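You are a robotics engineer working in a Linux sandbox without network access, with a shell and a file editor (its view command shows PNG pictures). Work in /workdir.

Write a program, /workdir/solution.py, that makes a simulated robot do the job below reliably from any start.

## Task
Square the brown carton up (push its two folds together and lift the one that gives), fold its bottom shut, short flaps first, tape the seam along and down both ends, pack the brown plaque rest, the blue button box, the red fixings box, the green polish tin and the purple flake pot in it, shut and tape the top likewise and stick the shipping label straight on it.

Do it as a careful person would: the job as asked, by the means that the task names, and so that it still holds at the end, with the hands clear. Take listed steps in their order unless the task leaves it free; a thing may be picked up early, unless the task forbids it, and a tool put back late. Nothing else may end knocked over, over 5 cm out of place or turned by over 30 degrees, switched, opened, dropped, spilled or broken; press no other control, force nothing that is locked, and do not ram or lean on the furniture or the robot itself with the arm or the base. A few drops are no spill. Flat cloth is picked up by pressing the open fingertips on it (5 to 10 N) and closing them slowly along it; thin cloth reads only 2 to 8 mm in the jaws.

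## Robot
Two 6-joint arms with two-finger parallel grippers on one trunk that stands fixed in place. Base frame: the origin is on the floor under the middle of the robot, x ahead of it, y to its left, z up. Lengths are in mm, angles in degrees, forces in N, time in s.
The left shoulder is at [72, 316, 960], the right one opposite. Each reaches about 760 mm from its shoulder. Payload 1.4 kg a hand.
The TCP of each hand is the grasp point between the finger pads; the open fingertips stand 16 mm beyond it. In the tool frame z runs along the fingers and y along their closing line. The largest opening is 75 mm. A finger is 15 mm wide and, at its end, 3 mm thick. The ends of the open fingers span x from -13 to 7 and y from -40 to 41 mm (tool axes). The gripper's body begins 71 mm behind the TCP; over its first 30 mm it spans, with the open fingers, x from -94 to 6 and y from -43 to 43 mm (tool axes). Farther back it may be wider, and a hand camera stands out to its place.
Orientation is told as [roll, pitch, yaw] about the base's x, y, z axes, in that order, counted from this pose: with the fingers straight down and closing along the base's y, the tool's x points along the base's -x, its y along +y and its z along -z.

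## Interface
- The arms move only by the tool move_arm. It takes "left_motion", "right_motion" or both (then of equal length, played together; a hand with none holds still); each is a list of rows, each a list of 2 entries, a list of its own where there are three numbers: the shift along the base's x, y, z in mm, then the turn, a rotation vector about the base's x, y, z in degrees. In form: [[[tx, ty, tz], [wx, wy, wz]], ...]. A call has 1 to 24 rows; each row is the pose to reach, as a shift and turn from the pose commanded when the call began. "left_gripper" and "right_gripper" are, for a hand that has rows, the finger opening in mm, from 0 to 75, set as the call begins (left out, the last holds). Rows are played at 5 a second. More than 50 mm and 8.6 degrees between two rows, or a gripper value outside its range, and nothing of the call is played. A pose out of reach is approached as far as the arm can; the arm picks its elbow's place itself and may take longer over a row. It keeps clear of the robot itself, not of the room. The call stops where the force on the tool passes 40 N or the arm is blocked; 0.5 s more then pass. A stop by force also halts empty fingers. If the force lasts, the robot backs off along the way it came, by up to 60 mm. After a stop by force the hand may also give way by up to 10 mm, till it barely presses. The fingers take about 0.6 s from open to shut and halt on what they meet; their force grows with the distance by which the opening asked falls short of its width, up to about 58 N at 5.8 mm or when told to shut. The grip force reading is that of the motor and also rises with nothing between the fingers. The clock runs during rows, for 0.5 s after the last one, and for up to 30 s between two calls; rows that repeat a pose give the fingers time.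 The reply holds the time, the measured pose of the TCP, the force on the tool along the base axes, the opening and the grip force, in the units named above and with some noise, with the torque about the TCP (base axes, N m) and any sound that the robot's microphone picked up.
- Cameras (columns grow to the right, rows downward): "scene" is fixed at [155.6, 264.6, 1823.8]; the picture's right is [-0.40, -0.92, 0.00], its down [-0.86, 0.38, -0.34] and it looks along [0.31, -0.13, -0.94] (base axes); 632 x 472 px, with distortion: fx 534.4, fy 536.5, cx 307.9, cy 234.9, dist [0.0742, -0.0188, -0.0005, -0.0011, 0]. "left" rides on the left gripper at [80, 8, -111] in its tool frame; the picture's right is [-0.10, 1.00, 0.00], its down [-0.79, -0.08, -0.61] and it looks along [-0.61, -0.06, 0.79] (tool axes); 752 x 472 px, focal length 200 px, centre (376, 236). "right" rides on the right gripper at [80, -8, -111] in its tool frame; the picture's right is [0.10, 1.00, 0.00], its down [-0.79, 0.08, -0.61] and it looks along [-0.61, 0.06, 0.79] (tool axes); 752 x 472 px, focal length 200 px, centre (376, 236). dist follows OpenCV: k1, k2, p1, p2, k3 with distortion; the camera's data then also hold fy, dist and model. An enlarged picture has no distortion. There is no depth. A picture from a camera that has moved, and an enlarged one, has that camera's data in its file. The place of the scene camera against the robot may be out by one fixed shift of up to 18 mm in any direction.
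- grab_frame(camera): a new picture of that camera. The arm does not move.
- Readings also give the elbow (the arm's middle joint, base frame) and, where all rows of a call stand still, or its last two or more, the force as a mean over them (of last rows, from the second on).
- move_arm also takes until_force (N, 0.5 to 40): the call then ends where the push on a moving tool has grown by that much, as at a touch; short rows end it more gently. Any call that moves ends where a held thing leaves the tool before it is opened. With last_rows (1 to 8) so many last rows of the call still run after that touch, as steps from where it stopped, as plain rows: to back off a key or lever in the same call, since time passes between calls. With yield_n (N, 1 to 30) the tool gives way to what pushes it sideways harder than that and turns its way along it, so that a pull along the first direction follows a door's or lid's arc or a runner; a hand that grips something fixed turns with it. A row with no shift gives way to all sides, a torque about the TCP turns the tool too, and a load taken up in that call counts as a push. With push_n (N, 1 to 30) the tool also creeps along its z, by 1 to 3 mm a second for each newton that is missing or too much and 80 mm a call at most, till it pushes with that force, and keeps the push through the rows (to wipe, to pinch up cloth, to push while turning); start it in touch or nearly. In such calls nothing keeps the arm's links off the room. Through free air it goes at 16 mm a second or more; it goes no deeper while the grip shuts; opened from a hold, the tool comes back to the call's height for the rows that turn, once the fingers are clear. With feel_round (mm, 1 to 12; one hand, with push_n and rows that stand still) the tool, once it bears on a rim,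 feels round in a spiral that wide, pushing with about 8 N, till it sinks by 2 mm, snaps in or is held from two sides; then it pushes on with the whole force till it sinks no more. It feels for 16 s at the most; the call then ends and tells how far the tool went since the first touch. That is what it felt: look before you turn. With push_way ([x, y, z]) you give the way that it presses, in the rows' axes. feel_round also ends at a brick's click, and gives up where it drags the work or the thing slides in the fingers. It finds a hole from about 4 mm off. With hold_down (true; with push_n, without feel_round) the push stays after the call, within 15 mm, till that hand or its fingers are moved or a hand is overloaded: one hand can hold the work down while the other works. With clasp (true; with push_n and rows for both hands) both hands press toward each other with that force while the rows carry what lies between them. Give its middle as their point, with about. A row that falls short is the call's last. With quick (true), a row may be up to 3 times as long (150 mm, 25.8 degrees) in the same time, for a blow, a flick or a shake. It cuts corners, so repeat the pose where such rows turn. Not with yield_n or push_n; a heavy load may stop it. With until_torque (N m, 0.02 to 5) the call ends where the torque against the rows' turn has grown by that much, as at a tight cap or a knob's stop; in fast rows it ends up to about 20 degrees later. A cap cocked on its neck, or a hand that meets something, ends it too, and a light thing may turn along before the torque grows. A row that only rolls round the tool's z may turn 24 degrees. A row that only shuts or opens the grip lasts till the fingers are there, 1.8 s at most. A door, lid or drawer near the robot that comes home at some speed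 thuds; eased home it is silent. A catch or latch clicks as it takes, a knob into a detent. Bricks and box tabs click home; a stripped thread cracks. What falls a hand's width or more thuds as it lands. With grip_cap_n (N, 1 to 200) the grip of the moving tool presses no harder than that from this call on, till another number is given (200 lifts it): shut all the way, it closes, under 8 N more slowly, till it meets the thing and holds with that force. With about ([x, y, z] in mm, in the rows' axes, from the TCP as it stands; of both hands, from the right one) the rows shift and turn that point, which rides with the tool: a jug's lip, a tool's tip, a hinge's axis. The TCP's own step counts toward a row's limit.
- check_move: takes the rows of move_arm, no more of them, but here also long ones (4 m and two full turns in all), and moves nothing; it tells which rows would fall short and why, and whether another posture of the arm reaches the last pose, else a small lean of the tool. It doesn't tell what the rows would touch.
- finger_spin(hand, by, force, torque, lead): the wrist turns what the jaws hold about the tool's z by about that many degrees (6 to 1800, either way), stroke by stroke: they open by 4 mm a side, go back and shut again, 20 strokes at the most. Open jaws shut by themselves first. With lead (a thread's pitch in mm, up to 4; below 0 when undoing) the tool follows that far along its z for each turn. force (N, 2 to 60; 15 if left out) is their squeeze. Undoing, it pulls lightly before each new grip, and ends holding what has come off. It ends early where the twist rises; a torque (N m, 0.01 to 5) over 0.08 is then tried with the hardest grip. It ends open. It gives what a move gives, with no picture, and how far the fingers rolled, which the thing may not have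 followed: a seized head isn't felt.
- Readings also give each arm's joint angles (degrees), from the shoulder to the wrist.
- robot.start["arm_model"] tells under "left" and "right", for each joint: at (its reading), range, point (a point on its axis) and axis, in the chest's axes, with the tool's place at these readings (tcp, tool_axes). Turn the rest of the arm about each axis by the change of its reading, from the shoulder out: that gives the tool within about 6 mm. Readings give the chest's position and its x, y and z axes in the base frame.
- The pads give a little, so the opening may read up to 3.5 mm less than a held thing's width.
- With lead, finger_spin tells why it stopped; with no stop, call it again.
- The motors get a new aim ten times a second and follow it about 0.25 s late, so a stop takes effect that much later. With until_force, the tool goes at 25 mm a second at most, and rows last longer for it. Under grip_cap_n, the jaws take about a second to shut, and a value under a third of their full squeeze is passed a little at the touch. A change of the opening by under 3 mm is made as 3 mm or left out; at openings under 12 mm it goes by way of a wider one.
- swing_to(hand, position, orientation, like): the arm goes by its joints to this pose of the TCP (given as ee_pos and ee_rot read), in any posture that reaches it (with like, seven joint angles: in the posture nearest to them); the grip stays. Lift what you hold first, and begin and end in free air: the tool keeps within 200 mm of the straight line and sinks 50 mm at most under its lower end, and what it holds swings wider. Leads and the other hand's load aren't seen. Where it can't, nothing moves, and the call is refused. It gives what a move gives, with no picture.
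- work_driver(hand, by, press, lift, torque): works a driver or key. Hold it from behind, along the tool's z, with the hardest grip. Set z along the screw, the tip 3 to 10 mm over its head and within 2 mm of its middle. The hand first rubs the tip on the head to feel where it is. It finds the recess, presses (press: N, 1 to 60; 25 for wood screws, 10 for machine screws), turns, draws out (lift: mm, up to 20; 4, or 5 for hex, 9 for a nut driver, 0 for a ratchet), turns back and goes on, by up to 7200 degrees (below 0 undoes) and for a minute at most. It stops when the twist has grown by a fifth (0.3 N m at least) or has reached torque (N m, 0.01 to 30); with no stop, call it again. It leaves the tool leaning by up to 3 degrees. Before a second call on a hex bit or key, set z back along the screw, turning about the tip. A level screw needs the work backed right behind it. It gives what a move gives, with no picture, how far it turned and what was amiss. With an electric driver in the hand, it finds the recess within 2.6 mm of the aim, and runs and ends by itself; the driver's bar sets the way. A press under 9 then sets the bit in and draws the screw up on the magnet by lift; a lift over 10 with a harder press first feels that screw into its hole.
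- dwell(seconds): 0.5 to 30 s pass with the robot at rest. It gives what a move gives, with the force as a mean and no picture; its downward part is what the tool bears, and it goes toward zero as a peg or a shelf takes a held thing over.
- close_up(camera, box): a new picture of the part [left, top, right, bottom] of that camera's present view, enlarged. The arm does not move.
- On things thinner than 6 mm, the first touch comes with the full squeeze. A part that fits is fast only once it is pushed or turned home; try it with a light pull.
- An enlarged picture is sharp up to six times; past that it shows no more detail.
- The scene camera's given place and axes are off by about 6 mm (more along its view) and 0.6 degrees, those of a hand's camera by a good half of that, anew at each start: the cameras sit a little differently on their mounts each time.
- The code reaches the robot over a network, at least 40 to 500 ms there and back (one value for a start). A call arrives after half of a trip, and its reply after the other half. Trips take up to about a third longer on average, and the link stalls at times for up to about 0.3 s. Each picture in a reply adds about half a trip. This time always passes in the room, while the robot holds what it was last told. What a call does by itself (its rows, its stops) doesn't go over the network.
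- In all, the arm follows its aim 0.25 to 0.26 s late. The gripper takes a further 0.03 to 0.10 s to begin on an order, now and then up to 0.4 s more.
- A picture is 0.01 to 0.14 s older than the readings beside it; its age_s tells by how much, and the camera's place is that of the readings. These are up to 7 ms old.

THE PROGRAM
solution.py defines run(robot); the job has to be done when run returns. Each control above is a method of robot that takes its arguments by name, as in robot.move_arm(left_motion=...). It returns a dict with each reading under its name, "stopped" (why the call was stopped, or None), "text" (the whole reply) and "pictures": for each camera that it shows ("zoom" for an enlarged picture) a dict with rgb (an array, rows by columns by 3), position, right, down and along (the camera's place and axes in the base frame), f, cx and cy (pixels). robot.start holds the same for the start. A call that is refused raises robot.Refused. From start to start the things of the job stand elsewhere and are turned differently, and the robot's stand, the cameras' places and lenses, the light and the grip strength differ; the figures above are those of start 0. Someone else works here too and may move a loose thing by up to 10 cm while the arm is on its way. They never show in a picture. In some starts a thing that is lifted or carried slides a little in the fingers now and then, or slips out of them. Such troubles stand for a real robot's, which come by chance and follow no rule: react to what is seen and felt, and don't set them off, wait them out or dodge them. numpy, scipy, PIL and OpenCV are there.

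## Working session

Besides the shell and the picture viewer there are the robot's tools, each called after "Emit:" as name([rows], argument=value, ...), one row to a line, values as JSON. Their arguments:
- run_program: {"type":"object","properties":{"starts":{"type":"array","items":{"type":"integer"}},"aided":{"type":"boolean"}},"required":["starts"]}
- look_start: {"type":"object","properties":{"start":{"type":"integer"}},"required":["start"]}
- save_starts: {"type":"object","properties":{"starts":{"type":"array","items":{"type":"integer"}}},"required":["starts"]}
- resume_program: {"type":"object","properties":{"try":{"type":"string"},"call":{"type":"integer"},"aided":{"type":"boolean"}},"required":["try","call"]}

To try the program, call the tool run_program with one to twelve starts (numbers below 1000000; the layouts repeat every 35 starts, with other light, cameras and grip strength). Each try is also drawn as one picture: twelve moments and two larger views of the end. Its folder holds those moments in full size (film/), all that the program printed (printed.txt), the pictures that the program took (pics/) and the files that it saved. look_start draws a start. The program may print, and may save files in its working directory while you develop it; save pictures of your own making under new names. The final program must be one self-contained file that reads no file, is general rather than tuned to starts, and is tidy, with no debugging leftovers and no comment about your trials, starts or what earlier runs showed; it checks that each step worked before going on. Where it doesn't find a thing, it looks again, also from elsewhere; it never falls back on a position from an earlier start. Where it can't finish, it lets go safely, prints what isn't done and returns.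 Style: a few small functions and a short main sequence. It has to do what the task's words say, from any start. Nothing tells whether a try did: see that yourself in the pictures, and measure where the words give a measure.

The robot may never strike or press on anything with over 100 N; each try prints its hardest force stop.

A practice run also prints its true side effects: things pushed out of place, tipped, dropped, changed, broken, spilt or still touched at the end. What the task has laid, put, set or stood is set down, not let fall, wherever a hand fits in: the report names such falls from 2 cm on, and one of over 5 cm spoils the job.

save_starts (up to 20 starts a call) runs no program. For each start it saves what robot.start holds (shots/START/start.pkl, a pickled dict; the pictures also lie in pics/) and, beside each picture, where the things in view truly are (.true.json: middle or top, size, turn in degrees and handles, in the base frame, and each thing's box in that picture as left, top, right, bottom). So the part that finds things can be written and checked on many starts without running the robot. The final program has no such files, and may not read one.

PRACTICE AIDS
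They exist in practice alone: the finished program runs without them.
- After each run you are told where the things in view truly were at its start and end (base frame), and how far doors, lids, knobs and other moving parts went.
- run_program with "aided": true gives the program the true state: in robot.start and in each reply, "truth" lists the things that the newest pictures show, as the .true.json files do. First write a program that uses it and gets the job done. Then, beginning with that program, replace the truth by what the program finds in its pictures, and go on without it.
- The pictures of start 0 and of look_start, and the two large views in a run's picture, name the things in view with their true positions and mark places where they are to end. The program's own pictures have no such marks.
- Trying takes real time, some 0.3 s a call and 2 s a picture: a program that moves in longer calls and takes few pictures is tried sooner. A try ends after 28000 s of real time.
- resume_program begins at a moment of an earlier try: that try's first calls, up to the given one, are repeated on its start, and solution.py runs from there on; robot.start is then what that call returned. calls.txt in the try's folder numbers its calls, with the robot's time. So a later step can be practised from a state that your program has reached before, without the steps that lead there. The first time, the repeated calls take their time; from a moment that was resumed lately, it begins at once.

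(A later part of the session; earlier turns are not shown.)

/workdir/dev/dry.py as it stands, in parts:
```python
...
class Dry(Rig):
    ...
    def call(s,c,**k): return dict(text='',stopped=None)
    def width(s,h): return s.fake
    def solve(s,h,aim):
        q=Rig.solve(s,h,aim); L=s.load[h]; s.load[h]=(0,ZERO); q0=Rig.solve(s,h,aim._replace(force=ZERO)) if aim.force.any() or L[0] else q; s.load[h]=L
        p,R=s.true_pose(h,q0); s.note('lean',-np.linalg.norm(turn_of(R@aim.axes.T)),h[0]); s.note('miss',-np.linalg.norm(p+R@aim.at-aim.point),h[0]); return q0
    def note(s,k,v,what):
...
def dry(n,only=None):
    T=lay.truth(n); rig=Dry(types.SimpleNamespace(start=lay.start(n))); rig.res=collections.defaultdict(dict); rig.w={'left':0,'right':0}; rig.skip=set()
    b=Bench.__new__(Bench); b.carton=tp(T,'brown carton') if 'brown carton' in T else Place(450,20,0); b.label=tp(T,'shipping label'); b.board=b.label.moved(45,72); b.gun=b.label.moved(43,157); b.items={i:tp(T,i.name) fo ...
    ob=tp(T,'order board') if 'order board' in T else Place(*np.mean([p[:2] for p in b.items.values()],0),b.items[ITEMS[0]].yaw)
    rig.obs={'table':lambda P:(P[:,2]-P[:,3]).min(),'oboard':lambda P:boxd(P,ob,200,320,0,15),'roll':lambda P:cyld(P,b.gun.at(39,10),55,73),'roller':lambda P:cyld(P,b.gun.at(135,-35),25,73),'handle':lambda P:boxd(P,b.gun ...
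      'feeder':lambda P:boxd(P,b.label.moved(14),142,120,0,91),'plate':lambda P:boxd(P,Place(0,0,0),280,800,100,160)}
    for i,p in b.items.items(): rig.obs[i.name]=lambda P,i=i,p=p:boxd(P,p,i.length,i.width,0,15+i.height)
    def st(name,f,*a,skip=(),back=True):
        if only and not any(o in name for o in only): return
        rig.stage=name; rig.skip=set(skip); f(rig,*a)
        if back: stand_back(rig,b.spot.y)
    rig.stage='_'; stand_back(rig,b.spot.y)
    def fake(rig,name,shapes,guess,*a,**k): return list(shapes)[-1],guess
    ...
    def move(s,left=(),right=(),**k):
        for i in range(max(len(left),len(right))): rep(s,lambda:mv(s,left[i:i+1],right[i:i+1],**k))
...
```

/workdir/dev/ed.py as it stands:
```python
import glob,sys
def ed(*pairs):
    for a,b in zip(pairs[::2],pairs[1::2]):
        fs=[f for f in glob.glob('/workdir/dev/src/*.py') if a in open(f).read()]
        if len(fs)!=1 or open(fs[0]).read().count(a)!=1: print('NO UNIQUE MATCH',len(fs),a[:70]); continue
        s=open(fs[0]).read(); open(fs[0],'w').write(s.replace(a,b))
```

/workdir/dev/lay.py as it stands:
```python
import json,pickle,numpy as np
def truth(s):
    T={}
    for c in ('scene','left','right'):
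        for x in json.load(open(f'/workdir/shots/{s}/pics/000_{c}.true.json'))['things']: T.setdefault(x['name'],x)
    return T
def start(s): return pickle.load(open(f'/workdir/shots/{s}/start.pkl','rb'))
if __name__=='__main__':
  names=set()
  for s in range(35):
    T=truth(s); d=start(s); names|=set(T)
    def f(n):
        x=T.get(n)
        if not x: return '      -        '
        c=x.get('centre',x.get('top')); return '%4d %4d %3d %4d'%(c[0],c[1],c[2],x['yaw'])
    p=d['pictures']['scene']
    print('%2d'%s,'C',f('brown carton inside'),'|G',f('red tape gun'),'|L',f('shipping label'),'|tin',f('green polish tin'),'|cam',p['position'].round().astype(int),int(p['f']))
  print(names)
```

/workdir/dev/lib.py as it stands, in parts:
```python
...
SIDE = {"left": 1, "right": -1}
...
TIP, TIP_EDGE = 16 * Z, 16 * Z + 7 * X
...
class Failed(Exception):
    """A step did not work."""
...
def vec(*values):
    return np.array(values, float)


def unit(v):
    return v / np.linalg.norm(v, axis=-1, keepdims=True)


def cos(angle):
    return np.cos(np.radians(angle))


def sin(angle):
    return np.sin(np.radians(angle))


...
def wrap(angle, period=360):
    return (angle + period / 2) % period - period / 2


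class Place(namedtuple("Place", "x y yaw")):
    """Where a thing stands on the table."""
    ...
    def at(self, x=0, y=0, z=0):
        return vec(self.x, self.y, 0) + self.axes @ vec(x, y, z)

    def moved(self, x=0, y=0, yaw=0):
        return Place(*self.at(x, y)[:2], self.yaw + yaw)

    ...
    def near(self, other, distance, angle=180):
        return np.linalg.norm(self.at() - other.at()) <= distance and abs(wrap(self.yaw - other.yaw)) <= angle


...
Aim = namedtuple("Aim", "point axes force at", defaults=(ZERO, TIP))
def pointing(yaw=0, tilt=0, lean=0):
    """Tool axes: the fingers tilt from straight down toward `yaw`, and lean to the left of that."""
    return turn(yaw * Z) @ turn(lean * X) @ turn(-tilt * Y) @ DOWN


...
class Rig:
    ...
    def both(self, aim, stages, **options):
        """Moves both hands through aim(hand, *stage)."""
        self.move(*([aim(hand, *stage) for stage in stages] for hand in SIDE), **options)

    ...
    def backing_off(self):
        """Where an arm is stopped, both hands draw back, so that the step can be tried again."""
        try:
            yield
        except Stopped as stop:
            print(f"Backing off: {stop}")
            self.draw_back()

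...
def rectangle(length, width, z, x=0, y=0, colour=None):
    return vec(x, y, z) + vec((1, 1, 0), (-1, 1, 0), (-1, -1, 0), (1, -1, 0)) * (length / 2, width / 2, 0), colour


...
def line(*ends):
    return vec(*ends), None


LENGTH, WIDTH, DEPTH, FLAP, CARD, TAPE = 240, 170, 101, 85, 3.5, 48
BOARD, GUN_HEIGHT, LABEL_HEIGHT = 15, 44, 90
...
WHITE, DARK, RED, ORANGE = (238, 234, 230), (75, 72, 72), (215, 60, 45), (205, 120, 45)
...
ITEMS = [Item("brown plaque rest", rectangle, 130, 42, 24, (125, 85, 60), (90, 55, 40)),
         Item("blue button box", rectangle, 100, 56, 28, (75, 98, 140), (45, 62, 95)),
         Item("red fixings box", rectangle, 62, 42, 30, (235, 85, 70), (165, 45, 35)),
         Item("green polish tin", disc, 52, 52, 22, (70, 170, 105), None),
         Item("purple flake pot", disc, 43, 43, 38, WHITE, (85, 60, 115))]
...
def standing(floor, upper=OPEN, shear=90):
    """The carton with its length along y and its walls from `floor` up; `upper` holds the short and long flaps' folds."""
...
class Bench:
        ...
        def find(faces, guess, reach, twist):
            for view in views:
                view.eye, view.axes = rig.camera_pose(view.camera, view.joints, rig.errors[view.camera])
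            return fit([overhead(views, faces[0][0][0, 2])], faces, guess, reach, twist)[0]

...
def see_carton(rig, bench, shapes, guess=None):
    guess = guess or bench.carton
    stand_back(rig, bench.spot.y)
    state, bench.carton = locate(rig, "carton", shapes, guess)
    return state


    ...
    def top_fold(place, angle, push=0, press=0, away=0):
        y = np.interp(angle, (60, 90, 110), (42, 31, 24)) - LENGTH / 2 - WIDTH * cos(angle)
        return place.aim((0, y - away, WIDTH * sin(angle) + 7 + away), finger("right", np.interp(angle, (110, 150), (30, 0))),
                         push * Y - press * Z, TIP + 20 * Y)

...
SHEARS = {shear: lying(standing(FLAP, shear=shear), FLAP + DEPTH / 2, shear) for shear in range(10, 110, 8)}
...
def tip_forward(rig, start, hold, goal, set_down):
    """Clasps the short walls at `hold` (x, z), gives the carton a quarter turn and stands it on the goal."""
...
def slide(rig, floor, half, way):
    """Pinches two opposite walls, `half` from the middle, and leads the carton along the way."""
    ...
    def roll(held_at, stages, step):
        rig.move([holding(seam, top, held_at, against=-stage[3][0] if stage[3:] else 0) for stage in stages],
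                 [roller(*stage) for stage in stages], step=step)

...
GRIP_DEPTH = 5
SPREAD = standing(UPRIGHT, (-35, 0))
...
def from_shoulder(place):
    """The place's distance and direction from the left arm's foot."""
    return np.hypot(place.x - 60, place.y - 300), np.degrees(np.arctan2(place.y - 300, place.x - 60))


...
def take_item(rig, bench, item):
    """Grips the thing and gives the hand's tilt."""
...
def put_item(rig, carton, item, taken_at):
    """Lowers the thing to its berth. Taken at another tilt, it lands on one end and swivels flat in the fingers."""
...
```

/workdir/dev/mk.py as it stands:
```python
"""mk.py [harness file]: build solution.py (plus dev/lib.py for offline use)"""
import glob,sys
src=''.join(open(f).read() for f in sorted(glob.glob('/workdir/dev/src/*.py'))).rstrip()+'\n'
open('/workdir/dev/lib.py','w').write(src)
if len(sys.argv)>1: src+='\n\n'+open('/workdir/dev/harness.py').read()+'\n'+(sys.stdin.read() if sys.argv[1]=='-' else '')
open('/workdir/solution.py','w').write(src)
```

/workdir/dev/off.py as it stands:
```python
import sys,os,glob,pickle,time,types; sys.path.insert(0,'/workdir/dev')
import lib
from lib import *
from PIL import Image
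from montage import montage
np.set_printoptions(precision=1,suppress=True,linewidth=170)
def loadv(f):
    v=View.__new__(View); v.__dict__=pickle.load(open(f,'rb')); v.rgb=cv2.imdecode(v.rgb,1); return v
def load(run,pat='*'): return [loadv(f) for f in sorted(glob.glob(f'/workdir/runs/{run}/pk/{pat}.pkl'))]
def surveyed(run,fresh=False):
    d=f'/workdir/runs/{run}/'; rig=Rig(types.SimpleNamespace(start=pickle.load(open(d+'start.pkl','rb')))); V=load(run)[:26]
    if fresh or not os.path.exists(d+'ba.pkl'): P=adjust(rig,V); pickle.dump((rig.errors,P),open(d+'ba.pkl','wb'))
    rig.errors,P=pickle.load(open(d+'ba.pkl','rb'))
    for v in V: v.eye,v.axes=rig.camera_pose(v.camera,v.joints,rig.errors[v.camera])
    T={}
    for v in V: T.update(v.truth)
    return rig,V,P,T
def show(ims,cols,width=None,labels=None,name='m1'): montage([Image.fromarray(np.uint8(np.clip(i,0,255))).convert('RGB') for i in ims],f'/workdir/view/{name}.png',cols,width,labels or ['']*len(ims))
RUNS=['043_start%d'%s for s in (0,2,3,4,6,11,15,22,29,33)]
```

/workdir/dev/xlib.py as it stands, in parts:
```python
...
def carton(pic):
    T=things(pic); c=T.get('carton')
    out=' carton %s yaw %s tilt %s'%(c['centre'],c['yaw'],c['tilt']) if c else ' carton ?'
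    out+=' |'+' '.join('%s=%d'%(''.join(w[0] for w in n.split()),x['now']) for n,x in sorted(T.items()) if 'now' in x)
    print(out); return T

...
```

View /workdir/view/m1.png

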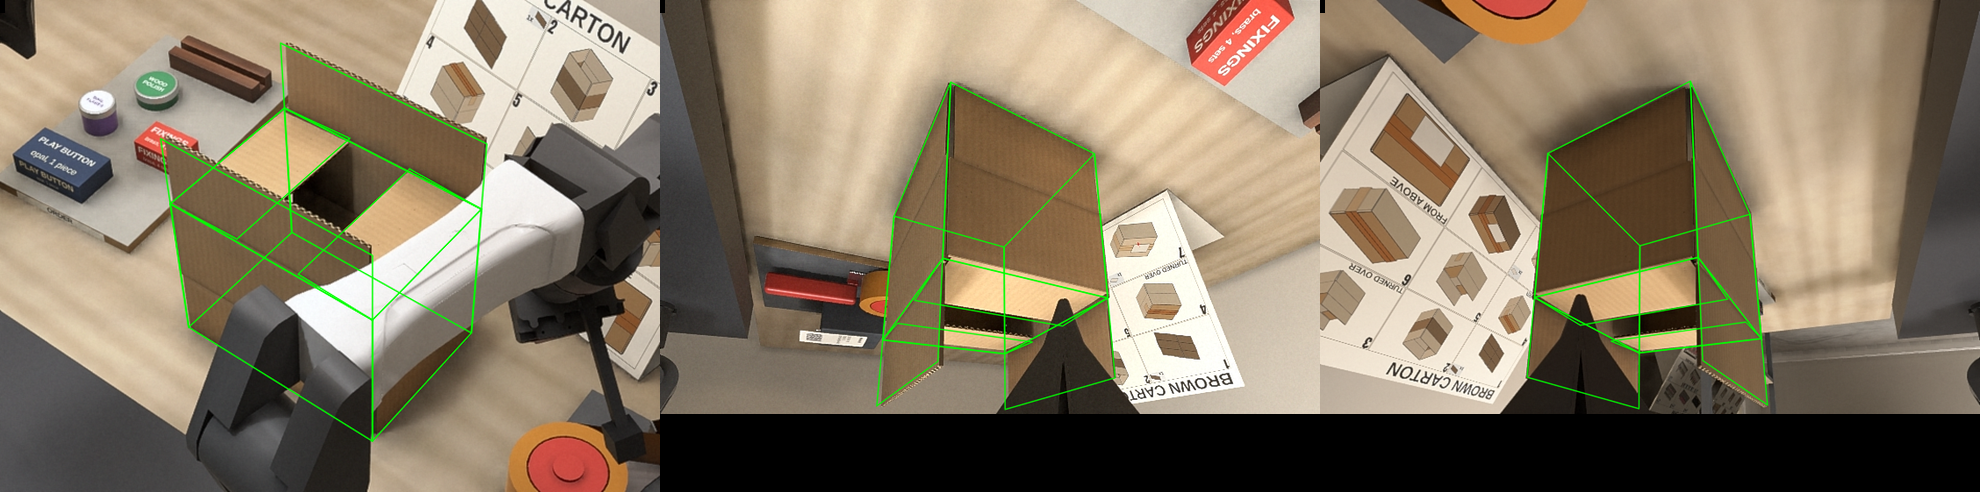

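```bash
cd /workdir/dev; python - <<'E'
from ed import ed
ed("""    for a, b, fold in zip(ring, np.roll(ring, -1, 0), upper * 2):
        flap = FLAP * (np.cross(Z, unit(b - a)) * sin(fold) + Z * cos(fold))
        faces += [(vec(a, b, b + way, a + way), None) for way in (-(floor + DEPTH) * Z, flap)]
""","""    for *ends, fold, drop in zip(ring, np.roll(ring, -1, 0), upper * 2, (3, 0) * 2):
        a, b = vec(*ends) - drop * Z
        flap = FLAP * (np.cross(Z, unit(b - a)) * sin(fold) + Z * cos(fold))
        cut = CARD * unit(np.cross(flap, b - a))
        faces += [(vec(a, b, b + way, a + way) + start, None) for start, way in ((0, -a[2] * Z), (0, flap), (flap - cut / 2, cut))]
""",
"""PACKING_BOARD = [rectangle(340, 280, BOARD, colour=DARK)]
""","""TABLE_EDGE = [line(-550 * Y, 550 * Y)]
PACKING_BOARD, ORDER_BOARD = [rectangle(340, 280, BOARD, colour=DARK)], [rectangle(200, 320, BOARD)]
""",
"""        x, y, z = points.T
        self.plan(np.percentile""","""        self.order = find(ORDER_BOARD, Place(*np.mean(list(self.items.values()), 0)[:2], self.items[ITEMS[0]].yaw), 40, 5)
        x, y, z = points.T
        self.plan(find(TABLE_EDGE, Place(300, 0, 0), 140, 6).x, np.percentile""",
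"def plan(self, free_to):","def plan(self, table_edge, free_to):",
"np.clip(self.board.at(-170, 140)[0] + 70, 420, 470)","max(table_edge + 100, 415)",
"np.clip(free_to - 190, 425, 445)","max(np.clip(free_to - 190, 425, 445), table_edge + 70)",
"""    guess = bench.carton.moved(y=WIDTH / 2)
    for _ in range(10):
        shear = see_carton(rig, bench, SHEARS, guess)
""","""    guess, most = bench.carton.moved(y=WIDTH / 2), 2
    for _ in range(10):
        shear = see_carton(rig, bench, {shear: faces for shear, faces in SHEARS.items() if shear <= most}, guess)
""",
"                guess = bench.spot\n","                guess, most = bench.spot, 110\n",
"""            elif flat.near(bench.flat, 14, 5):
""","""            elif flat.near(bench.flat, 28, 5) and abs(flat.y - bench.flat.y) < 12:
                most = 42
""",
"top_fold(goal, 135, 0, 10)], step=15","top_fold(goal, 135, 0, 4)], step=8",
"""    rig.both(clasp, [(goal, touch, last), (goal, set_down, last, 6)], step=10, rest=2)
    rig.both(clasp, [(goal, set_down, last, 0), (goal""","""    rig.both(clasp, [(goal, touch, last), (goal, set_down, last, 5, 0, 60 - short / 2)], step=10, rest=2)
    rig.both(clasp, [(goal, set_down, last, 0, 0, 60 - short / 2), (goal""",
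"(0, 138), (50, 136)","(0, 143), (55, 136)","(-41, 138), (50, 96)","(-41, 143), (55, 96)",
"""        pivot = bench.spot if abs(error) > 10 else start
        end = goal if last == first + error else pivot
        way = [start._replace(yaw=first)] + [pivot._replace(yaw=yaw) for yaw in np.linspace(first, last, 5)]
        slide(rig, floor, (LENGTH if abs(wrap(start.yaw - first, 180)) < 45 else WIDTH) / 2, way + [end._replace(yaw=last)])
""","""        pivot = bench.spot._replace(x=min(bench.spot.x, bench.taping.x - 15)) if abs(error) > 10 else start
        end = goal if last == first + error else pivot
        way = [start._replace(yaw=first)] + [Place(*p) for p in np.linspace((start.x, pivot.y, first), (*pivot[:2], last), 5)]
        with rig.backing_off():
            slide(rig, floor, (LENGTH if abs(wrap(start.yaw - first, 180)) < 45 else WIDTH) / 2, way + [end._replace(yaw=last)])
""",
"""        tip_forward(rig, bench.carton, vec(*hold), bench.turning, vec(*set_down))
""","""        with rig.backing_off():
            tip_forward(rig, bench.carton, vec(*hold), bench.turning, vec(*set_down))
""",
"(0, 50, 85)}) == 85","(0, 50, 86)}) == 86","standing(floor, (85, 0))","standing(floor, (86, 0))",
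"Aim(vec(340, y + 270 * SIDE[hand], 390), pointing(-55 * SIDE[hand], 42))","Aim(vec(330, y + 270 * SIDE[hand], 370), pointing(-52 * SIDE[hand], 43))",
"GRIP_DEPTH = 5\n","PAD, GRIP_HEIGHT = 8 * Z, 15\n",
"def grasp_for(rig, carton, item, place):","""def lies_in(place, area, length, width):
    x, y, _ = (place.at() - area.at()) @ area.axes
    return abs(x) < length / 2 and abs(y) < width / 2


def grasp_for(rig, bench, item, place):""",
"(100, -10, -130)) - TIP\n","(100, -10, -130)) - PAD\n    height = BOARD * lies_in(place, bench.order, 200 + item.width, 320 + item.width) + GRIP_HEIGHT\n",
"Aim(place.at(z=BOARD + GRIP_DEPTH + abs(lean) / 3), pointing(yaw, tilt, lean))","Aim(place.at(z=height + abs(lean) / 3), pointing(yaw, tilt, lean), at=PAD)",
"> carton.y + 185","> bench.carton.y + 185","grasp_for(rig, bench.carton, item, place)","grasp_for(rig, bench, item, place)",
"""        rig.move([aim], step=20, rest=1)
""","""        rig.move([aim], step=9, rest=1)
""",
"2 * CARD + GRIP_DEPTH + up) + shift, pointing(-90, tilt, lean))","2 * CARD + GRIP_HEIGHT + up) + shift, pointing(-90, tilt, lean), at=PAD)",
"""    see_carton(rig, bench, {0: SPREAD})
    for item in sorted(ITEMS, key=lambda item: from_shoulder(bench.items[item])):
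        put_item(rig, bench.carton, item, take_item(rig, bench, item))
        see_carton(rig, bench, {0: SPREAD})
""","""    for item in sorted(ITEMS, key=lambda item: from_shoulder(bench.items[item])):
        pack_item(rig, bench, item)
    see_carton(rig, bench, {0: SPREAD})
""",
"def pack(rig, bench):","""def pack_item(rig, bench, item):
    tilt = None
    for _ in range(5):
        see_carton(rig, bench, {0: SPREAD})
        with rig.backing_off():
            if tilt is None or abs(rig.width("left") - item.width) > 7:
                tilt = take_item(rig, bench, item)
            return put_item(rig, bench.carton, item, tilt)
    raise Failed(f"the {item.name} cannot be packed")


def pack(rig, bench):""")
E
python mk.py; sed -i 's/b.plan(700)/b.plan({11:395,6:359,27:355,8:345}.get(n,300),700)/' dry.py; python dry.py | cut -c1-230
```

```text
multiprocessing.pool.RemoteTraceback: 
"""
Traceback (most recent call last):
  File "/workdir/dev/dry.py", line 61, in dry
    st('short'+k,fold_short_flaps,b,fl); st('bring'+k,bring,b,fl,OPEN,b.taping); b.carton=b.taping; st('long'+k,fold_long_flaps,b,fl,back=False); rig.fake=21
                                                                                                    ~~^^^^^^^^^^^^^^^^^^^^^^^^^^^^^^^^^^^^^^^^^^
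  File "/workdir/dev/dry.py", line 47, in st
    rig.stage=name; rig.skip=set(skip); f(rig,*a)
                                        ~^^^^^^^^
  File "/workdir/dev/lib.py", line 946, in fold_long_flaps
    raise Stopped("the long flaps jam on the short ones")
lib.Stopped: the long flaps jam on the short ones
"""

The above exception was the direct cause of the following exception:

Traceback (most recent call last):
  File "/workdir/dev/dry.py", line 90, in <module>
    R=Pool(2).starmap(dry,[(n,sys.argv[1:]) for n in range(35)])
lib.Stopped: the long flaps jam on the short ones
```

```bash
cd /workdir/dev; sed -i 's/    def width(s,h): return s.fake/    def width(s,h): return s.fake\n    def where(s,h,at=None): return ZERO/; s/^    rig.obs={/    b.order=ob; rig.obs={/' dry.py; sed -i "s/        p,R=s.true_pose(h,q0); s.note('lean',-np.linalg.norm(turn_of(R@aim.axes.T)),h\[0\])/        p,R=s.true_pose(h,q0); s.note('lean',-np.linalg.norm(turn_of(R@aim.axes.T))*(aim.force.any() or aim.point[2]<150),h[0])/" dry.py; python dry.py | cut -c1-230
```

```text
drag       | lean(9): -16#1l -15#8r -13#24r -13#11l
prise      | gap(31): 2#3r:roll 2#18l:brown pla 3#16r:roll 3#19r:roll | lean(1): -5#11r
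overbend   | gap(5): 2#18l:brown pla 4#13l:green pol 6#14l:brown pla 9#8l:blue butt | lean(2): -10#11r -5#27r
turn1      | gap(9): 11#16r:roll 11#13r:roll 11#31r:roll 11#25r:roll | lean(23): -12#11l -8#27l -6#33l -6#6r
shortB    
bringB     | lean(35): -25#11l -22#27l -21#8l -21#6l
longB     
gunB       | gap(1): 9#15r:plate
tapeB      | lean(34): -5#11r -3#0r -3#1r -3#2r
retB       | gap(1): 9#15r:plate
upright    | gap(25): 1#28r:roll 2#23r:roll 3#4r:roll 4#30r:roll | lean(35): -25#11l -22#27l -21#8l -21#6l
spread     | lean(1): -5#11l
take brow  | lean(11): -4#23l -4#20l -4#30l -3#1l | drag(4): -1#4 -1#15 -1#20 -1#33
put brow   | gap(35): 2#33l:wall0 2#10l:wall0 3#14l:flap 3#27l:wall0 | lean(15): -7#14l -5#11l -5#23l -4#20l
take gree 
put gree   | gap(35): 6#14l:wall1 6#24l:wall1 6#19l:wall1 6#13l:wall1
take purp  | lean(7): -3#30l -3#18l -3#0l -3#21l | drag(1): -1#24
put purp   | gap(35): 7#14l:wall1 8#11l:wall1 10#24l:wall1 10#19l:wall1 | lean(15): -9#14l -8#11l -5#24l -4#30l
take red   | lean(1): -3#13l | drag(4): -1#9 -1#10 -1#17 -1#27
put red    | gap(35): 1#11l:wall0 1#27l:wall0 1#6l:wall0 1#33l:wall0 | lean(1): -3#13l
take blue  | lean(12): -4#30l -4#17l -3#6l -3#31l | drag(8): -1#9 -1#12 -1#13 -1#17
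put blue   | gap(35): 0#14l:wall1 1#11l:wall1 3#24l:wall1 4#19l:wall1 | lean(21): -10#14l -8#11l -6#24l -5#30l
shortU     | lean(1): -5#14r
bringU     | gap(31): 5#14r:plate 5#24r:plate 5#19r:plate 5#13r:plate | lean(35): -26#11l -22#27l -22#8l -22#6l
longU     
gunU       | gap(1): 9#15r:plate
tapeU      | lean(34): -4#33r -4#10r -4#0r -4#1r
retU       | gap(1): 9#15r:plate
label      | gap(7): -13#15r:plate -11#5r:plate 1#33r:plate 1#16r:plate
```

```bash
cd /workdir/dev; python mk.py - </dev/null; cat > ../S <<'E'
#!/bin/bash
# summary of last batch
cd /workdir; ./L 'EXC|stopped in|reach|thud|== .*end' | grep -v '^Backing' | sed 's/ (the readings are from after the stop)//; s/; the commanded pose is now the measured one//g; s/the force on the tool passed its limit at//g; s/'"'"'g:[0-9]*'"'"', //g' | cut -c1-230
E
chmod +x ../S
```

```text
(no output)
```

Emit:
run_program(starts=[4,9,11,14,15,33], aided=true)

```text
start 4: the program ran to its end; ended at 949 s after 377 calls; force stops 0; side effects: none; picture: runs/059_start4/film.png
truly, at the start (base frame, mm): brown plaque rest middle [735.0, 409.0, 767.0], turned -91.0 degrees; brown carton inside top [400.0, 126.0, 828.0], turned -94.0 degrees; blue button box middle [496.0, 458.0, 769.0], turned -91.0 degrees; red fixings box middle [580.0, 372.0, 770.0], turned -91.0 degrees; green polish tin middle [661.0, 450.0, 766.0], turned -91.0 degrees; purple flake pot middle [585.0, 477.0, 774.0], turned -91.0 degrees; shipping label middle [456.0, -414.0, 830.0], turned -88.0 degrees; brown carton back bottom flap middle [340.0, -41.0, 752.0], turned to 0.0 degrees (shut 90.0, open 0.0); brown carton back wall middle [434.0, -47.0, 752.0], turned to 178.0 degrees (shut 90.0, open 0.0); brown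 carton front bottom flap middle [351.0, 129.0, 742.0], turned to 0.0 degrees (shut 90.0, open 0.0); brown carton left bottom flap middle [357.0, 164.0, 749.0], turned to 0.0 degrees (shut 90.0, open 0.0); brown carton back top flap middle [528.0, -53.0, 752.0], turned to 0.0 degrees (shut 90.0, open 0.0); brown carton left wall middle [447.0, 158.0, 749.0], turned to 2.0 degrees (shut 90.0, open 0.0); brown carton front top flap middle [538.0, 117.0, 742.0], turned to 0.0 degrees (shut 90.0, open 0.0); red tape gun middle [494.0, -255.0, 784.0], turned 2.0 degrees; brown carton left top flap middle [537.0, 152.0, 749.0], turned to 0.0 degrees (shut 90.0, open 0.0)
truly, at the end (base frame, mm): brown carton middle [465.0, -122.0, 792.0], turned -168.0 degrees; brown plaque rest middle [485.0, -73.0, 759.0], turned 13.0 degrees; brown carton inside top [446.0, -37.0, 748.0], turned -168.0 degrees; shipping label middle [456.0, -77.0, 845.0], turned -77.0 degrees; brown carton right top flap middle [369.0, -54.0, 839.0], turned to 90.0 degrees (shut 90.0, open 0.0); brown carton front top flap middle [455.0, -80.0, 843.0], turned to 90.2 degrees (shut 90.0, open 0.0); brown carton right wall middle [327.0, -63.0, 792.0], turned to 89.9 degrees (shut 90.0, open 0.0); red tape gun middle [492.0, -255.0, 784.0], turned 0.0 degrees; brown carton back top flap middle [436.0, 6.0, 843.0], turned to 90.1 degrees (shut 90.0, open 0.0); label feeder middle [482.0, -413.0, 792.0], turned -88.0 degrees; brown carton left top flap middle [523.0, -20.0, 839.0], turned to 90.0 degrees (shut 90.0, open 0.0); packing board middle [498.0, -340.0, 747.0], turned -88.0 degrees; brown carton back wall middle [427.0, 48.0, 792.0], turned to 90.1 degrees (shut 90.0, open 0.0); brown carton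 front bottom flap middle [455.0, -80.0, 742.0], turned to 90.0 degrees (shut 90.0, open 0.0)
truly, parts that move: brown carton back bottom flap turns from 90 (shut) to 0 (open) degrees: 0 at the start, 0 to 90.4 on the way, 90 at the end; brown carton back wall turns from 90 (shut) to 0 (open) degrees: 178 at the start, 45 to 178 on the way, 90.1 at the end; brown carton front bottom flap turns from 90 (shut) to 0 (open) degrees: 0 at the start, 0 to 90.4 on the way, 90 at the end; brown carton left bottom flap turns from 90 (shut) to 0 (open) degrees: 0 at the start, 0 to 143.9 on the way, 89.7 at the end; brown carton back top flap turns from 90 (shut) to 0 (open) degrees: 0 at the start, -0.4 to 90.3 on the way, 90.1 at the end; brown carton left wall turns from 90 (shut) to 0 (open) degrees: 2 at the start, 2 to 135 on the way, 89.9 at the end; brown carton front top flap turns from 90 (shut) to 0 (open) degrees: 0 at the start, -4.8 to 90.3 on the way, 90.2 at the end; brown carton left top flap turns from 90 (shut) to 0 (open) degrees: 0 at the start, -77 to 137.2 on the way, 90 at the end

start 9: the program ran to its end; ended at 854 s after 343 calls; force stops 0; side effects: pk goods was pushed out of place; picture: runs/059_start9/film.png
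truly, at the start (base frame, mm): brown carton middle [493.0, 103.0, 742.0], turned -89.0 degrees; brown plaque rest middle [536.0, 378.0, 767.0], turned 85.0 degrees; brown carton inside top [448.0, 102.0, 828.0], turned -89.0 degrees; blue button box middle [771.0, 310.0, 769.0], turned 85.0 degrees; red fixings box middle [694.0, 403.0, 770.0], turned 85.0 degrees; green polish tin middle [607.0, 331.0, 766.0], turned 85.0 degrees; purple flake pot middle [681.0, 299.0, 774.0], turned 85.0 degrees; shipping label middle [456.0, -497.0, 830.0], turned -86.0 degrees; brown carton back bottom flap middle [401.0, -68.0, 752.0], turned to 0.0 degrees (shut 90.0, open 0.0); brown carton front bottom flap middle [399.0, 102.0, 742.0], turned to 0.0 degrees (shut 90.0, open 0.0); brown carton back wall middle [495.0, -67.0, 752.0], turned to 178.0 degrees (shut 90.0, open 0.0); brown carton left bottom flap middle [403.0, 137.0, 749.0], turned to 0.0 degrees (shut 90.0, open 0.0); brown carton left wall middle [493.0, 138.0, 749.0], turned to 2.0 degrees (shut 90.0, open 0.0); brown carton back top flap middle [589.0, -66.0, 752.0], turned to 0.0 degrees (shut 90.0, open 0.0); red tape gun middle [488.0, -337.0, 784.0], turned 4.0 degrees; brown carton front top flap middle [587.0, 104.0, 742.0], turned to 0.0 degrees (shut 90.0, open 0.0)
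truly, at the end (base frame, mm): brown carton middle [506.0, -4.0, 792.0], turned -93.0 degrees; brown plaque rest middle [461.0, 24.0, 759.0], turned -91.0 degrees; brown carton inside top [419.0, 1.0, 748.0], turned -93.0 degrees; blue button box middle [397.0, 55.0, 761.0], turned 89.0 degrees; red fixings box middle [455.0, -83.0, 762.0], turned -93.0 degrees; green polish tin middle [389.0, -79.0, 758.0], turned -12.0 degrees; purple flake pot middle [395.0, -26.0, 765.0], turned -8.0 degrees; shipping label middle [456.0, -497.0, 830.0], turned -86.0 degrees; brown carton right top flap middle [414.0, -81.0, 845.0], turned to 82.2 degrees (shut 90.0, open 0.0); brown carton left top flap middle [425.0, 76.0, 844.0], turned to 83.5 degrees (shut 90.0, open 0.0); brown carton back top flap middle [333.0, 0.0, 886.0], turned to 0.9 degrees (shut 90.0, open 0.0); brown carton right wall middle [412.0, -124.0, 792.0], turned to 88.0 degrees (shut 90.0, open 0.0); brown carton left wall middle [426.0, 119.0, 792.0], turned to 88.0 degrees (shut 90.0, open 0.0); red tape gun middle [488.0, -337.0, 784.0], turned 1.0 degrees; brown carton front top flap middle [506.0, -4.0, 886.0], turned to -0.1 degrees (shut 90.0, open 0.0); order board middle [478.0, 356.0, 747.0], turned 87.0 degrees
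truly, parts that move: brown carton back bottom flap turns from 90 (shut) to 0 (open) degrees: 0 at the start, 0 to 90.3 on the way, 90 at the end; brown carton front bottom flap turns from 90 (shut) to 0 (open) degrees: 0 at the start, 0 to 90.3 on the way, 90 at the end; brown carton back wall turns from 90 (shut) to 0 (open) degrees: 178 at the start, 45 to 178 on the way, 92 at the end; brown carton left bottom flap turns from 90 (shut) to 0 (open) degrees: 0 at the start, 0 to 143.8 on the way, 89.7 at the end; brown carton left wall turns from 90 (shut) to 0 (open) degrees: 2 at the start, 2 to 122.3 on the way, 88 at the end; brown carton back top flap turns from 90 (shut) to 0 (open) degrees: 0 at the start, 0 to 1.6 on the way, 0.9 at the end; brown carton front top flap turns from 90 (shut) to 0 (open) degrees: 0 at the start, -5.2 to 1.4 on the way, -0.1 at the end; brown carton left top flap turns from 90 (shut) to 0 (open) degrees: 0 at the start, -79 to 137.3 on the way, 83.5 at the end

start 11: the program ran to its end; ended at 186 s after 95 calls; force stops 0; side effects: none; picture: runs/059_start11/film.png
truly, at the start (base frame, mm): brown carton middle [527.0, 63.0, 742.0], turned -93.0 degrees; brown plaque rest middle [567.0, 569.0, 767.0], turned 13.0 degrees; brown carton inside top [483.0, 66.0, 828.0], turned -93.0 degrees; blue button box middle [576.0, 324.0, 769.0], turned 13.0 degrees; red fixings box middle [640.0, 426.0, 770.0], turned 13.0 degrees; green polish tin middle [545.0, 487.0, 766.0], turned 13.0 degrees; purple flake pot middle [537.0, 406.0, 774.0], turned 13.0 degrees; shipping label middle [566.0, -460.0, 830.0], turned -87.0 degrees; label feeder middle [592.0, -458.0, 792.0], turned -87.0 degrees; brown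 carton right bottom flap middle [427.0, -137.0, 745.0], turned to -0.0 degrees (shut 90.0, open 0.0); packing board middle [607.0, -385.0, 747.0], turned -87.0 degrees; brown carton back bottom flap middle [425.0, -101.0, 752.0], turned to 0.0 degrees (shut 90.0, open 0.0); red tape gun middle [601.0, -300.0, 784.0], turned 3.0 degrees; brown carton back wall middle [518.0, -106.0, 752.0], turned to 178.0 degrees (shut 90.0, open 0.0)
truly, at the end (base frame, mm): brown carton middle [533.0, 13.0, 9.0], turned -88.0 degrees; brown plaque rest middle [567.0, 569.0, 767.0], turned 13.0 degrees; blue button box middle [576.0, 324.0, 769.0], turned 13.0 degrees; red fixings box middle [640.0, 426.0, 770.0], turned 13.0 degrees; green polish tin middle [545.0, 487.0, 766.0], turned 13.0 degrees; purple flake pot middle [537.0, 406.0, 774.0], turned 13.0 degrees; shipping label middle [566.0, -460.0, 830.0], turned -87.0 degrees
truly, parts that move: brown carton right bottom flap turns from 90 (shut) to 0 (open) degrees: -0 at the start, -0 to -0 on the way, 0 at the end; brown carton back bottom flap turns from 90 (shut) to 0 (open) degrees: 0 at the start, 0 to 0.1 on the way, 0.1 at the end; brown carton back wall turns from 90 (shut) to 0 (open) degrees: 178 at the start, 45 to 178 on the way, 90 at the end; brown carton left bottom flap turns from 90 (shut) to 0 (open) degrees: 0 at the start, 0 to 0 on the way, -0 at the end; brown carton right wall turns from 90 (shut) to 0 (open) degrees: 2 at the start, 2 to 135 on the way, 90 at the end; brown carton right top flap turns from 90 (shut) to 0 (open) degrees: -0 at the start, -0 to 0.3 on the way, 0.2 at the end; brown carton front bottom flap turns from 90 (shut) to 0 (open) degrees: 0 at the start, 0 to 0.1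 on the way, 0.1 at the end; brown carton left wall turns from 90 (shut) to 0 (open) degrees: 2 at the start, 2 to 119.3 on the way, 90 at the end

start 14: the program ran to its end; ended at 193 s after 110 calls; force stops 0; side effects: none; picture: runs/059_start14/film.png
truly, at the start (base frame, mm): brown carton middle [377.0, -25.0, 742.0], turned -90.0 degrees; brown plaque rest middle [433.0, 152.0, 767.0], turned 172.0 degrees; brown carton inside top [332.0, -25.0, 828.0], turned -90.0 degrees; blue button box middle [513.0, 383.0, 769.0], turned 172.0 degrees; red fixings box middle [416.0, 311.0, 770.0], turned 172.0 degrees; green polish tin middle [483.0, 220.0, 766.0], turned 172.0 degrees; purple flake pot middle [520.0, 293.0, 774.0], turned 172.0 degrees; shipping label middle [353.0, -535.0, 830.0], turned -94.0 degrees; brown carton front bottom flap middle [283.0, -25.0, 742.0], turned to 0.0 degrees (shut 90.0, open 0.0); brown carton left bottom flap middle [287.0, 10.0, 749.0], turned to 0.0 degrees (shut 90.0, open 0.0); brown carton back bottom flap middle [283.0, -195.0, 752.0], turned to 0.0 degrees (shut 90.0, open 0.0); brown carton left wall middle [377.0, 10.0, 749.0], turned to 2.0 degrees (shut 90.0, open 0.0); brown carton back wall middle [377.0, -195.0, 752.0], turned to 178.0 degrees (shut 90.0, open 0.0); brown carton right bottom flap middle [287.0, -230.0, 745.0], turned to -0.0 degrees (shut 90.0, open 0.0); brown carton right wall middle [377.0, -230.0, 745.0], turned to 2.0 degrees (shut 90.0, open 0.0); brown carton front top flap middle [471.0, -25.0, 742.0], turned to 0.0 degrees (shut 90.0, open 0.0)
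truly, at the end (base frame, mm): brown carton middle [438.0, 4.0, 742.0], turned -93.0 degrees; brown plaque rest middle [439.0, 157.0, 767.0], turned 173.0 degrees; brown carton inside top [393.0, 7.0, 828.0], turned -93.0 degrees; blue button box middle [513.0, 389.0, 769.0], turned 173.0 degrees; red fixings box middle [418.0, 315.0, 770.0], turned 173.0 degrees; green polish tin middle [487.0, 226.0, 766.0], turned 173.0 degrees; purple flake pot middle [521.0, 299.0, 774.0], turned 173.0 degrees; shipping label middle [353.0, -535.0, 830.0], turned -94.0 degrees; brown carton back wall middle [428.0, -166.0, 752.0], turned to 178.0 degrees (shut 90.0, open 0.0); brown carton left wall middle [440.0, 39.0, 749.0], turned to 2.0 degrees (shut 90.0, open 0.0); brown carton right wall middle [426.0, -201.0, 745.0], turned to 2.0 degrees (shut 90.0, open 0.0); brown carton back top flap middle [521.0, -171.0, 752.0], turned to 0.0 degrees (shut 90.0, open 0.0); brown carton right top flap middle [515.0, -206.0, 745.0], turned to -0.0 degrees (shut 90.0, open 0.0); brown carton left bottom flap middle [350.0, 44.0, 749.0], turned to 0.0 degrees (shut 90.0, open 0.0); brown carton left top flap middle [530.0, 34.0, 748.0], turned to 0.3 degrees (shut 90.0, open 0.0); brown carton back bottom flap middle [334.0, -160.0, 752.0], turned to 0.0 degrees (shut 90.0, open 0.0)
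truly, parts that move: brown carton front bottom flap turns from 90 (shut) to 0 (open) degrees: 0 at the start, 0 to 0.1 on the way, 0.1 at the end; brown carton left bottom flap turns from 90 (shut) to 0 (open) degrees: 0 at the start, 0 to 0 on the way, 0 at the end; brown carton back bottom flap turns from 90 (shut) to 0 (open) degrees: 0 at the start, 0 to 0 on the way, 0 at the end; brown carton left wall turns from 90 (shut) to 0 (open) degrees: 2 at the start, 2 to 2 on the way, 2 at the end; brown carton back wall turns from 90 (shut) to 0 (open) degrees: 178 at the start, 178 to 178 on the way, 178 at the end; brown carton right bottom flap turns from 90 (shut) to 0 (open) degrees: -0 at the start, -0 to -0 on the way, 0 at the end; brown carton right wall turns from 90 (shut) to 0 (open) degrees: 2 at the start, 2 to 2 on the way, 2 at the end; brown carton front top flap turns from 90 (shut) to 0 (open) degrees: 0 at the start, 0 to 0 on the way, -0 at the end

start 15: the program ran to its end; ended at 860 s after 364 calls; force stops 0; side effects: pk goods was pushed out of place; picture: runs/059_start15/film.png
truly, at the start (base frame, mm): brown carton middle [314.0, 56.0, 742.0], turned -90.0 degrees; brown plaque rest middle [645.0, 355.0, 767.0], turned -86.0 degrees; brown carton inside top [270.0, 56.0, 828.0], turned -90.0 degrees; blue button box middle [403.0, 382.0, 769.0], turned -86.0 degrees; red fixings box middle [494.0, 303.0, 770.0], turned -86.0 degrees; green polish tin middle [567.0, 389.0, 766.0], turned -86.0 degrees; purple flake pot middle [489.0, 408.0, 774.0], turned -86.0 degrees; shipping label middle [294.0, -481.0, 830.0], turned -89.0 degrees; brown carton back wall middle [313.0, -114.0, 752.0], turned to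 178.0 degrees (shut 90.0, open 0.0); brown carton back bottom flap middle [220.0, -114.0, 752.0], turned to 0.0 degrees (shut 90.0, open 0.0); brown carton front bottom flap middle [221.0, 56.0, 742.0], turned to 0.0 degrees (shut 90.0, open 0.0); brown carton left wall middle [315.0, 91.0, 749.0], turned to 2.0 degrees (shut 90.0, open 0.0); brown carton left bottom flap middle [225.0, 91.0, 749.0], turned to 0.0 degrees (shut 90.0, open 0.0); brown carton right wall middle [313.0, -149.0, 745.0], turned to 2.0 degrees (shut 90.0, open 0.0); brown carton back top flap middle [407.0, -115.0, 752.0], turned to 0.0 degrees (shut 90.0, open 0.0); brown carton front top flap middle [408.0, 55.0, 742.0], turned to 0.0 degrees (shut 90.0, open 0.0)
truly, at the end (base frame, mm): brown carton middle [460.0, -127.0, 792.0], turned -167.0 degrees; brown plaque rest middle [481.0, -73.0, 759.0], turned -168.0 degrees; brown carton inside top [441.0, -43.0, 748.0], turned -167.0 degrees; red fixings box middle [374.0, -98.0, 762.0], turned -168.0 degrees; shipping label middle [452.0, -88.0, 845.0], turned -78.0 degrees; red tape gun middle [342.0, -323.0, 784.0], turned -1.0 degrees; brown carton right top flap middle [364.0, -60.0, 839.0], turned to 90.0 degrees (shut 90.0, open 0.0); brown carton front top flap middle [451.0, -85.0, 843.0], turned to 90.2 degrees (shut 90.0, open 0.0); label feeder middle [320.0, -480.0, 792.0], turned -89.0 degrees; brown carton right wall middle [322.0, -70.0, 792.0], turned to 89.9 degrees (shut 90.0, open 0.0); packing board middle [337.0, -408.0, 747.0], turned -89.0 degrees; order board middle [462.0, 353.0, 747.0], turned -85.0 degrees; brown carton back top flap middle [431.0, 0.0, 843.0], turned to 90.2 degrees (shut 90.0, open 0.0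); brown carton back wall middle [421.0, 42.0, 792.0], turned to 90.1 degrees (shut 90.0, open 0.0); brown carton left top flap middle [517.0, -25.0, 839.0], turned to 90.0 degrees (shut 90.0, open 0.0); brown carton front bottom flap middle [451.0, -85.0, 742.0], turned to 90.0 degrees (shut 90.0, open 0.0)
truly, parts that move: brown carton back wall turns from 90 (shut) to 0 (open) degrees: 178 at the start, 45 to 178 on the way, 90.1 at the end; brown carton back bottom flap turns from 90 (shut) to 0 (open) degrees: 0 at the start, 0 to 90.3 on the way, 90 at the end; brown carton front bottom flap turns from 90 (shut) to 0 (open) degrees: 0 at the start, 0 to 90.3 on the way, 90 at the end; brown carton left wall turns from 90 (shut) to 0 (open) degrees: 2 at the start, 2 to 135 on the way, 89.9 at the end; brown carton left bottom flap turns from 90 (shut) to 0 (open) degrees: 0 at the start, 0 to 143.5 on the way, 89.7 at the end; brown carton right wall turns from 90 (shut) to 0 (open) degrees: 2 at the start, 2 to 135 on the way, 89.9 at the end; brown carton back top flap turns from 90 (shut) to 0 (open) degrees: 0 at the start, -0.5 to 90.3 on the way, 90.2 at the end; brown carton front top flap turns from 90 (shut) to 0 (open) degrees: 0 at the start, -6.8 to 90.3 on the way, 90.2 at the end

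start 33: the program ran to its end; ended at 1008 s after 430 calls; force stops 0; side effects: none; picture: runs/059_start33/film.png
truly, at the start (base frame, mm): brown carton middle [342.0, 144.0, 742.0], turned -66.0 degrees; brown plaque rest middle [574.0, 560.0, 767.0], turned -54.0 degrees; brown carton inside top [302.0, 126.0, 828.0], turned -66.0 degrees; blue button box middle [353.0, 456.0, 769.0], turned -54.0 degrees; red fixings box middle [472.0, 436.0, 770.0], turned -54.0 degrees; green polish tin middle [490.0, 548.0, 766.0], turned -54.0 degrees; purple flake pot middle [413.0, 523.0, 774.0], turned -54.0 degrees; shipping label middle [354.0, -387.0, 830.0], turned -86.0 degrees; brown carton front bottom flap middle [257.0, 106.0, 742.0], turned to 0.0 degrees (shut 90.0, open 0.0); brown carton left bottom flap middle [246.0, 140.0, 749.0], turned to 0.0 degrees (shut 90.0, open 0.0); brown carton back bottom flap middle [325.0, -49.0, 752.0], turned to 0.0 degrees (shut 90.0, open 0.0); brown carton left wall middle [328.0, 176.0, 749.0], turned to 2.0 degrees (shut 90.0, open 0.0); brown carton back wall middle [411.0, -12.0, 752.0], turned to 178.0 degrees (shut 90.0, open 0.0); order board middle [463.0, 492.0, 747.0], turned -54.0 degrees; brown carton front top flap middle [428.0, 182.0, 742.0], turned to 0.0 degrees (shut 90.0, open 0.0); brown carton left top flap middle [411.0, 212.0, 749.0], turned to 0.0 degrees (shut 90.0, open 0.0)
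truly, at the end (base frame, mm): brown carton middle [459.0, -119.0, 792.0], turned -168.0 degrees; brown carton inside top [440.0, -34.0, 748.0], turned -168.0 degrees; shipping label middle [446.0, -75.0, 845.0], turned -78.0 degrees; brown carton right top flap middle [363.0, -51.0, 839.0], turned to 90.0 degrees (shut 90.0, open 0.0); brown carton front top flap middle [450.0, -77.0, 843.0], turned to 90.3 degrees (shut 90.0, open 0.0); red tape gun middle [392.0, -230.0, 784.0], turned 2.0 degrees; brown carton right wall middle [321.0, -60.0, 792.0], turned to 89.9 degrees (shut 90.0, open 0.0); label feeder middle [380.0, -385.0, 792.0], turned -86.0 degrees; brown carton back top flap middle [431.0, 9.0, 843.0], turned to 90.1 degrees (shut 90.0, open 0.0); packing board middle [394.0, -312.0, 747.0], turned -86.0 degrees; brown carton left top flap middle [517.0, -17.0, 839.0], turned to 90.0 degrees (shut 90.0, open 0.0); order board middle [416.0, 479.0, 747.0], turned -53.0 degrees; brown carton front bottom flap middle [450.0, -77.0, 742.0], turned to 90.0 degrees (shut 90.0, open 0.0); brown carton back wall middle [422.0, 51.0, 792.0], turned to 90.1 degrees (shut 90.0, open 0.0)
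truly, parts that move: brown carton front bottom flap turns from 90 (shut) to 0 (open) degrees: 0 at the start, 0 to 90.3 on the way, 90 at the end; brown carton left bottom flap turns from 90 (shut) to 0 (open) degrees: 0 at the start, 0 to 143.5 on the way, 89.7 at the end; brown carton back bottom flap turns from 90 (shut) to 0 (open) degrees: 0 at the start, 0 to 90.3 on the way, 90 at the end; brown carton left wall turns from 90 (shut) to 0 (open) degrees: 2 at the start, 2 to 135 on the way, 89.9 at the end; brown carton back wall turns from 90 (shut) to 0 (open) degrees: 178 at the start, 45 to 178 on the way, 90.1 at the end; brown carton front top flap turns from 90 (shut) to 0 (open) degrees: 0 at the start, -5.5 to 90.3 on the way, 90.3 at the end; brown carton left top flap turns from 90 (shut) to 0 (open) degrees: 0 at the start, -75.5 to 137.2 on the way, 90 at the end; brown carton right bottom flap turns from 90 (shut) to 0 (open) degrees: -0 at the start, -0 to 145.2 on the way, 89.7 at the end
```

```bash
cd /workdir; ./S
```

```text
## 059_start4
== 377 t948 real 1366 end
## 059_start9
EXC Failed('the short flaps do not stay folded') ['run:1191', 'shut_top:1033', 'shut_and_tape:1261', 'shut_and_tape:1011', 'fold_short_flaps:926']
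== 343 t853 real 1343 end
## 059_start11
  NOTE 82 ['heard: thud, thud, thud']
EXC Failed('the carton is not to be seen') ['stand_bottom_up:894', 'turn_over:888', 'see_carton:742', 'locate:1223', 'locate:702']
== 95 t186 real 310 end
## 059_start14
EXC Failed('the carton does not stay square') ['run:1250', 'run:1191', 'square_up:826']
== 110 t193 real 324 end
## 059_start15
== 364 t860 real 1395 end
## 059_start33
  NOTE 239 ['stopped in row 5 (left hand): the held thing left the tool']
  NOTE 321 ['stopped in row 6 (left hand): the held thing left the tool']
== 430 t1007 real 1621 end
12:45:37
```

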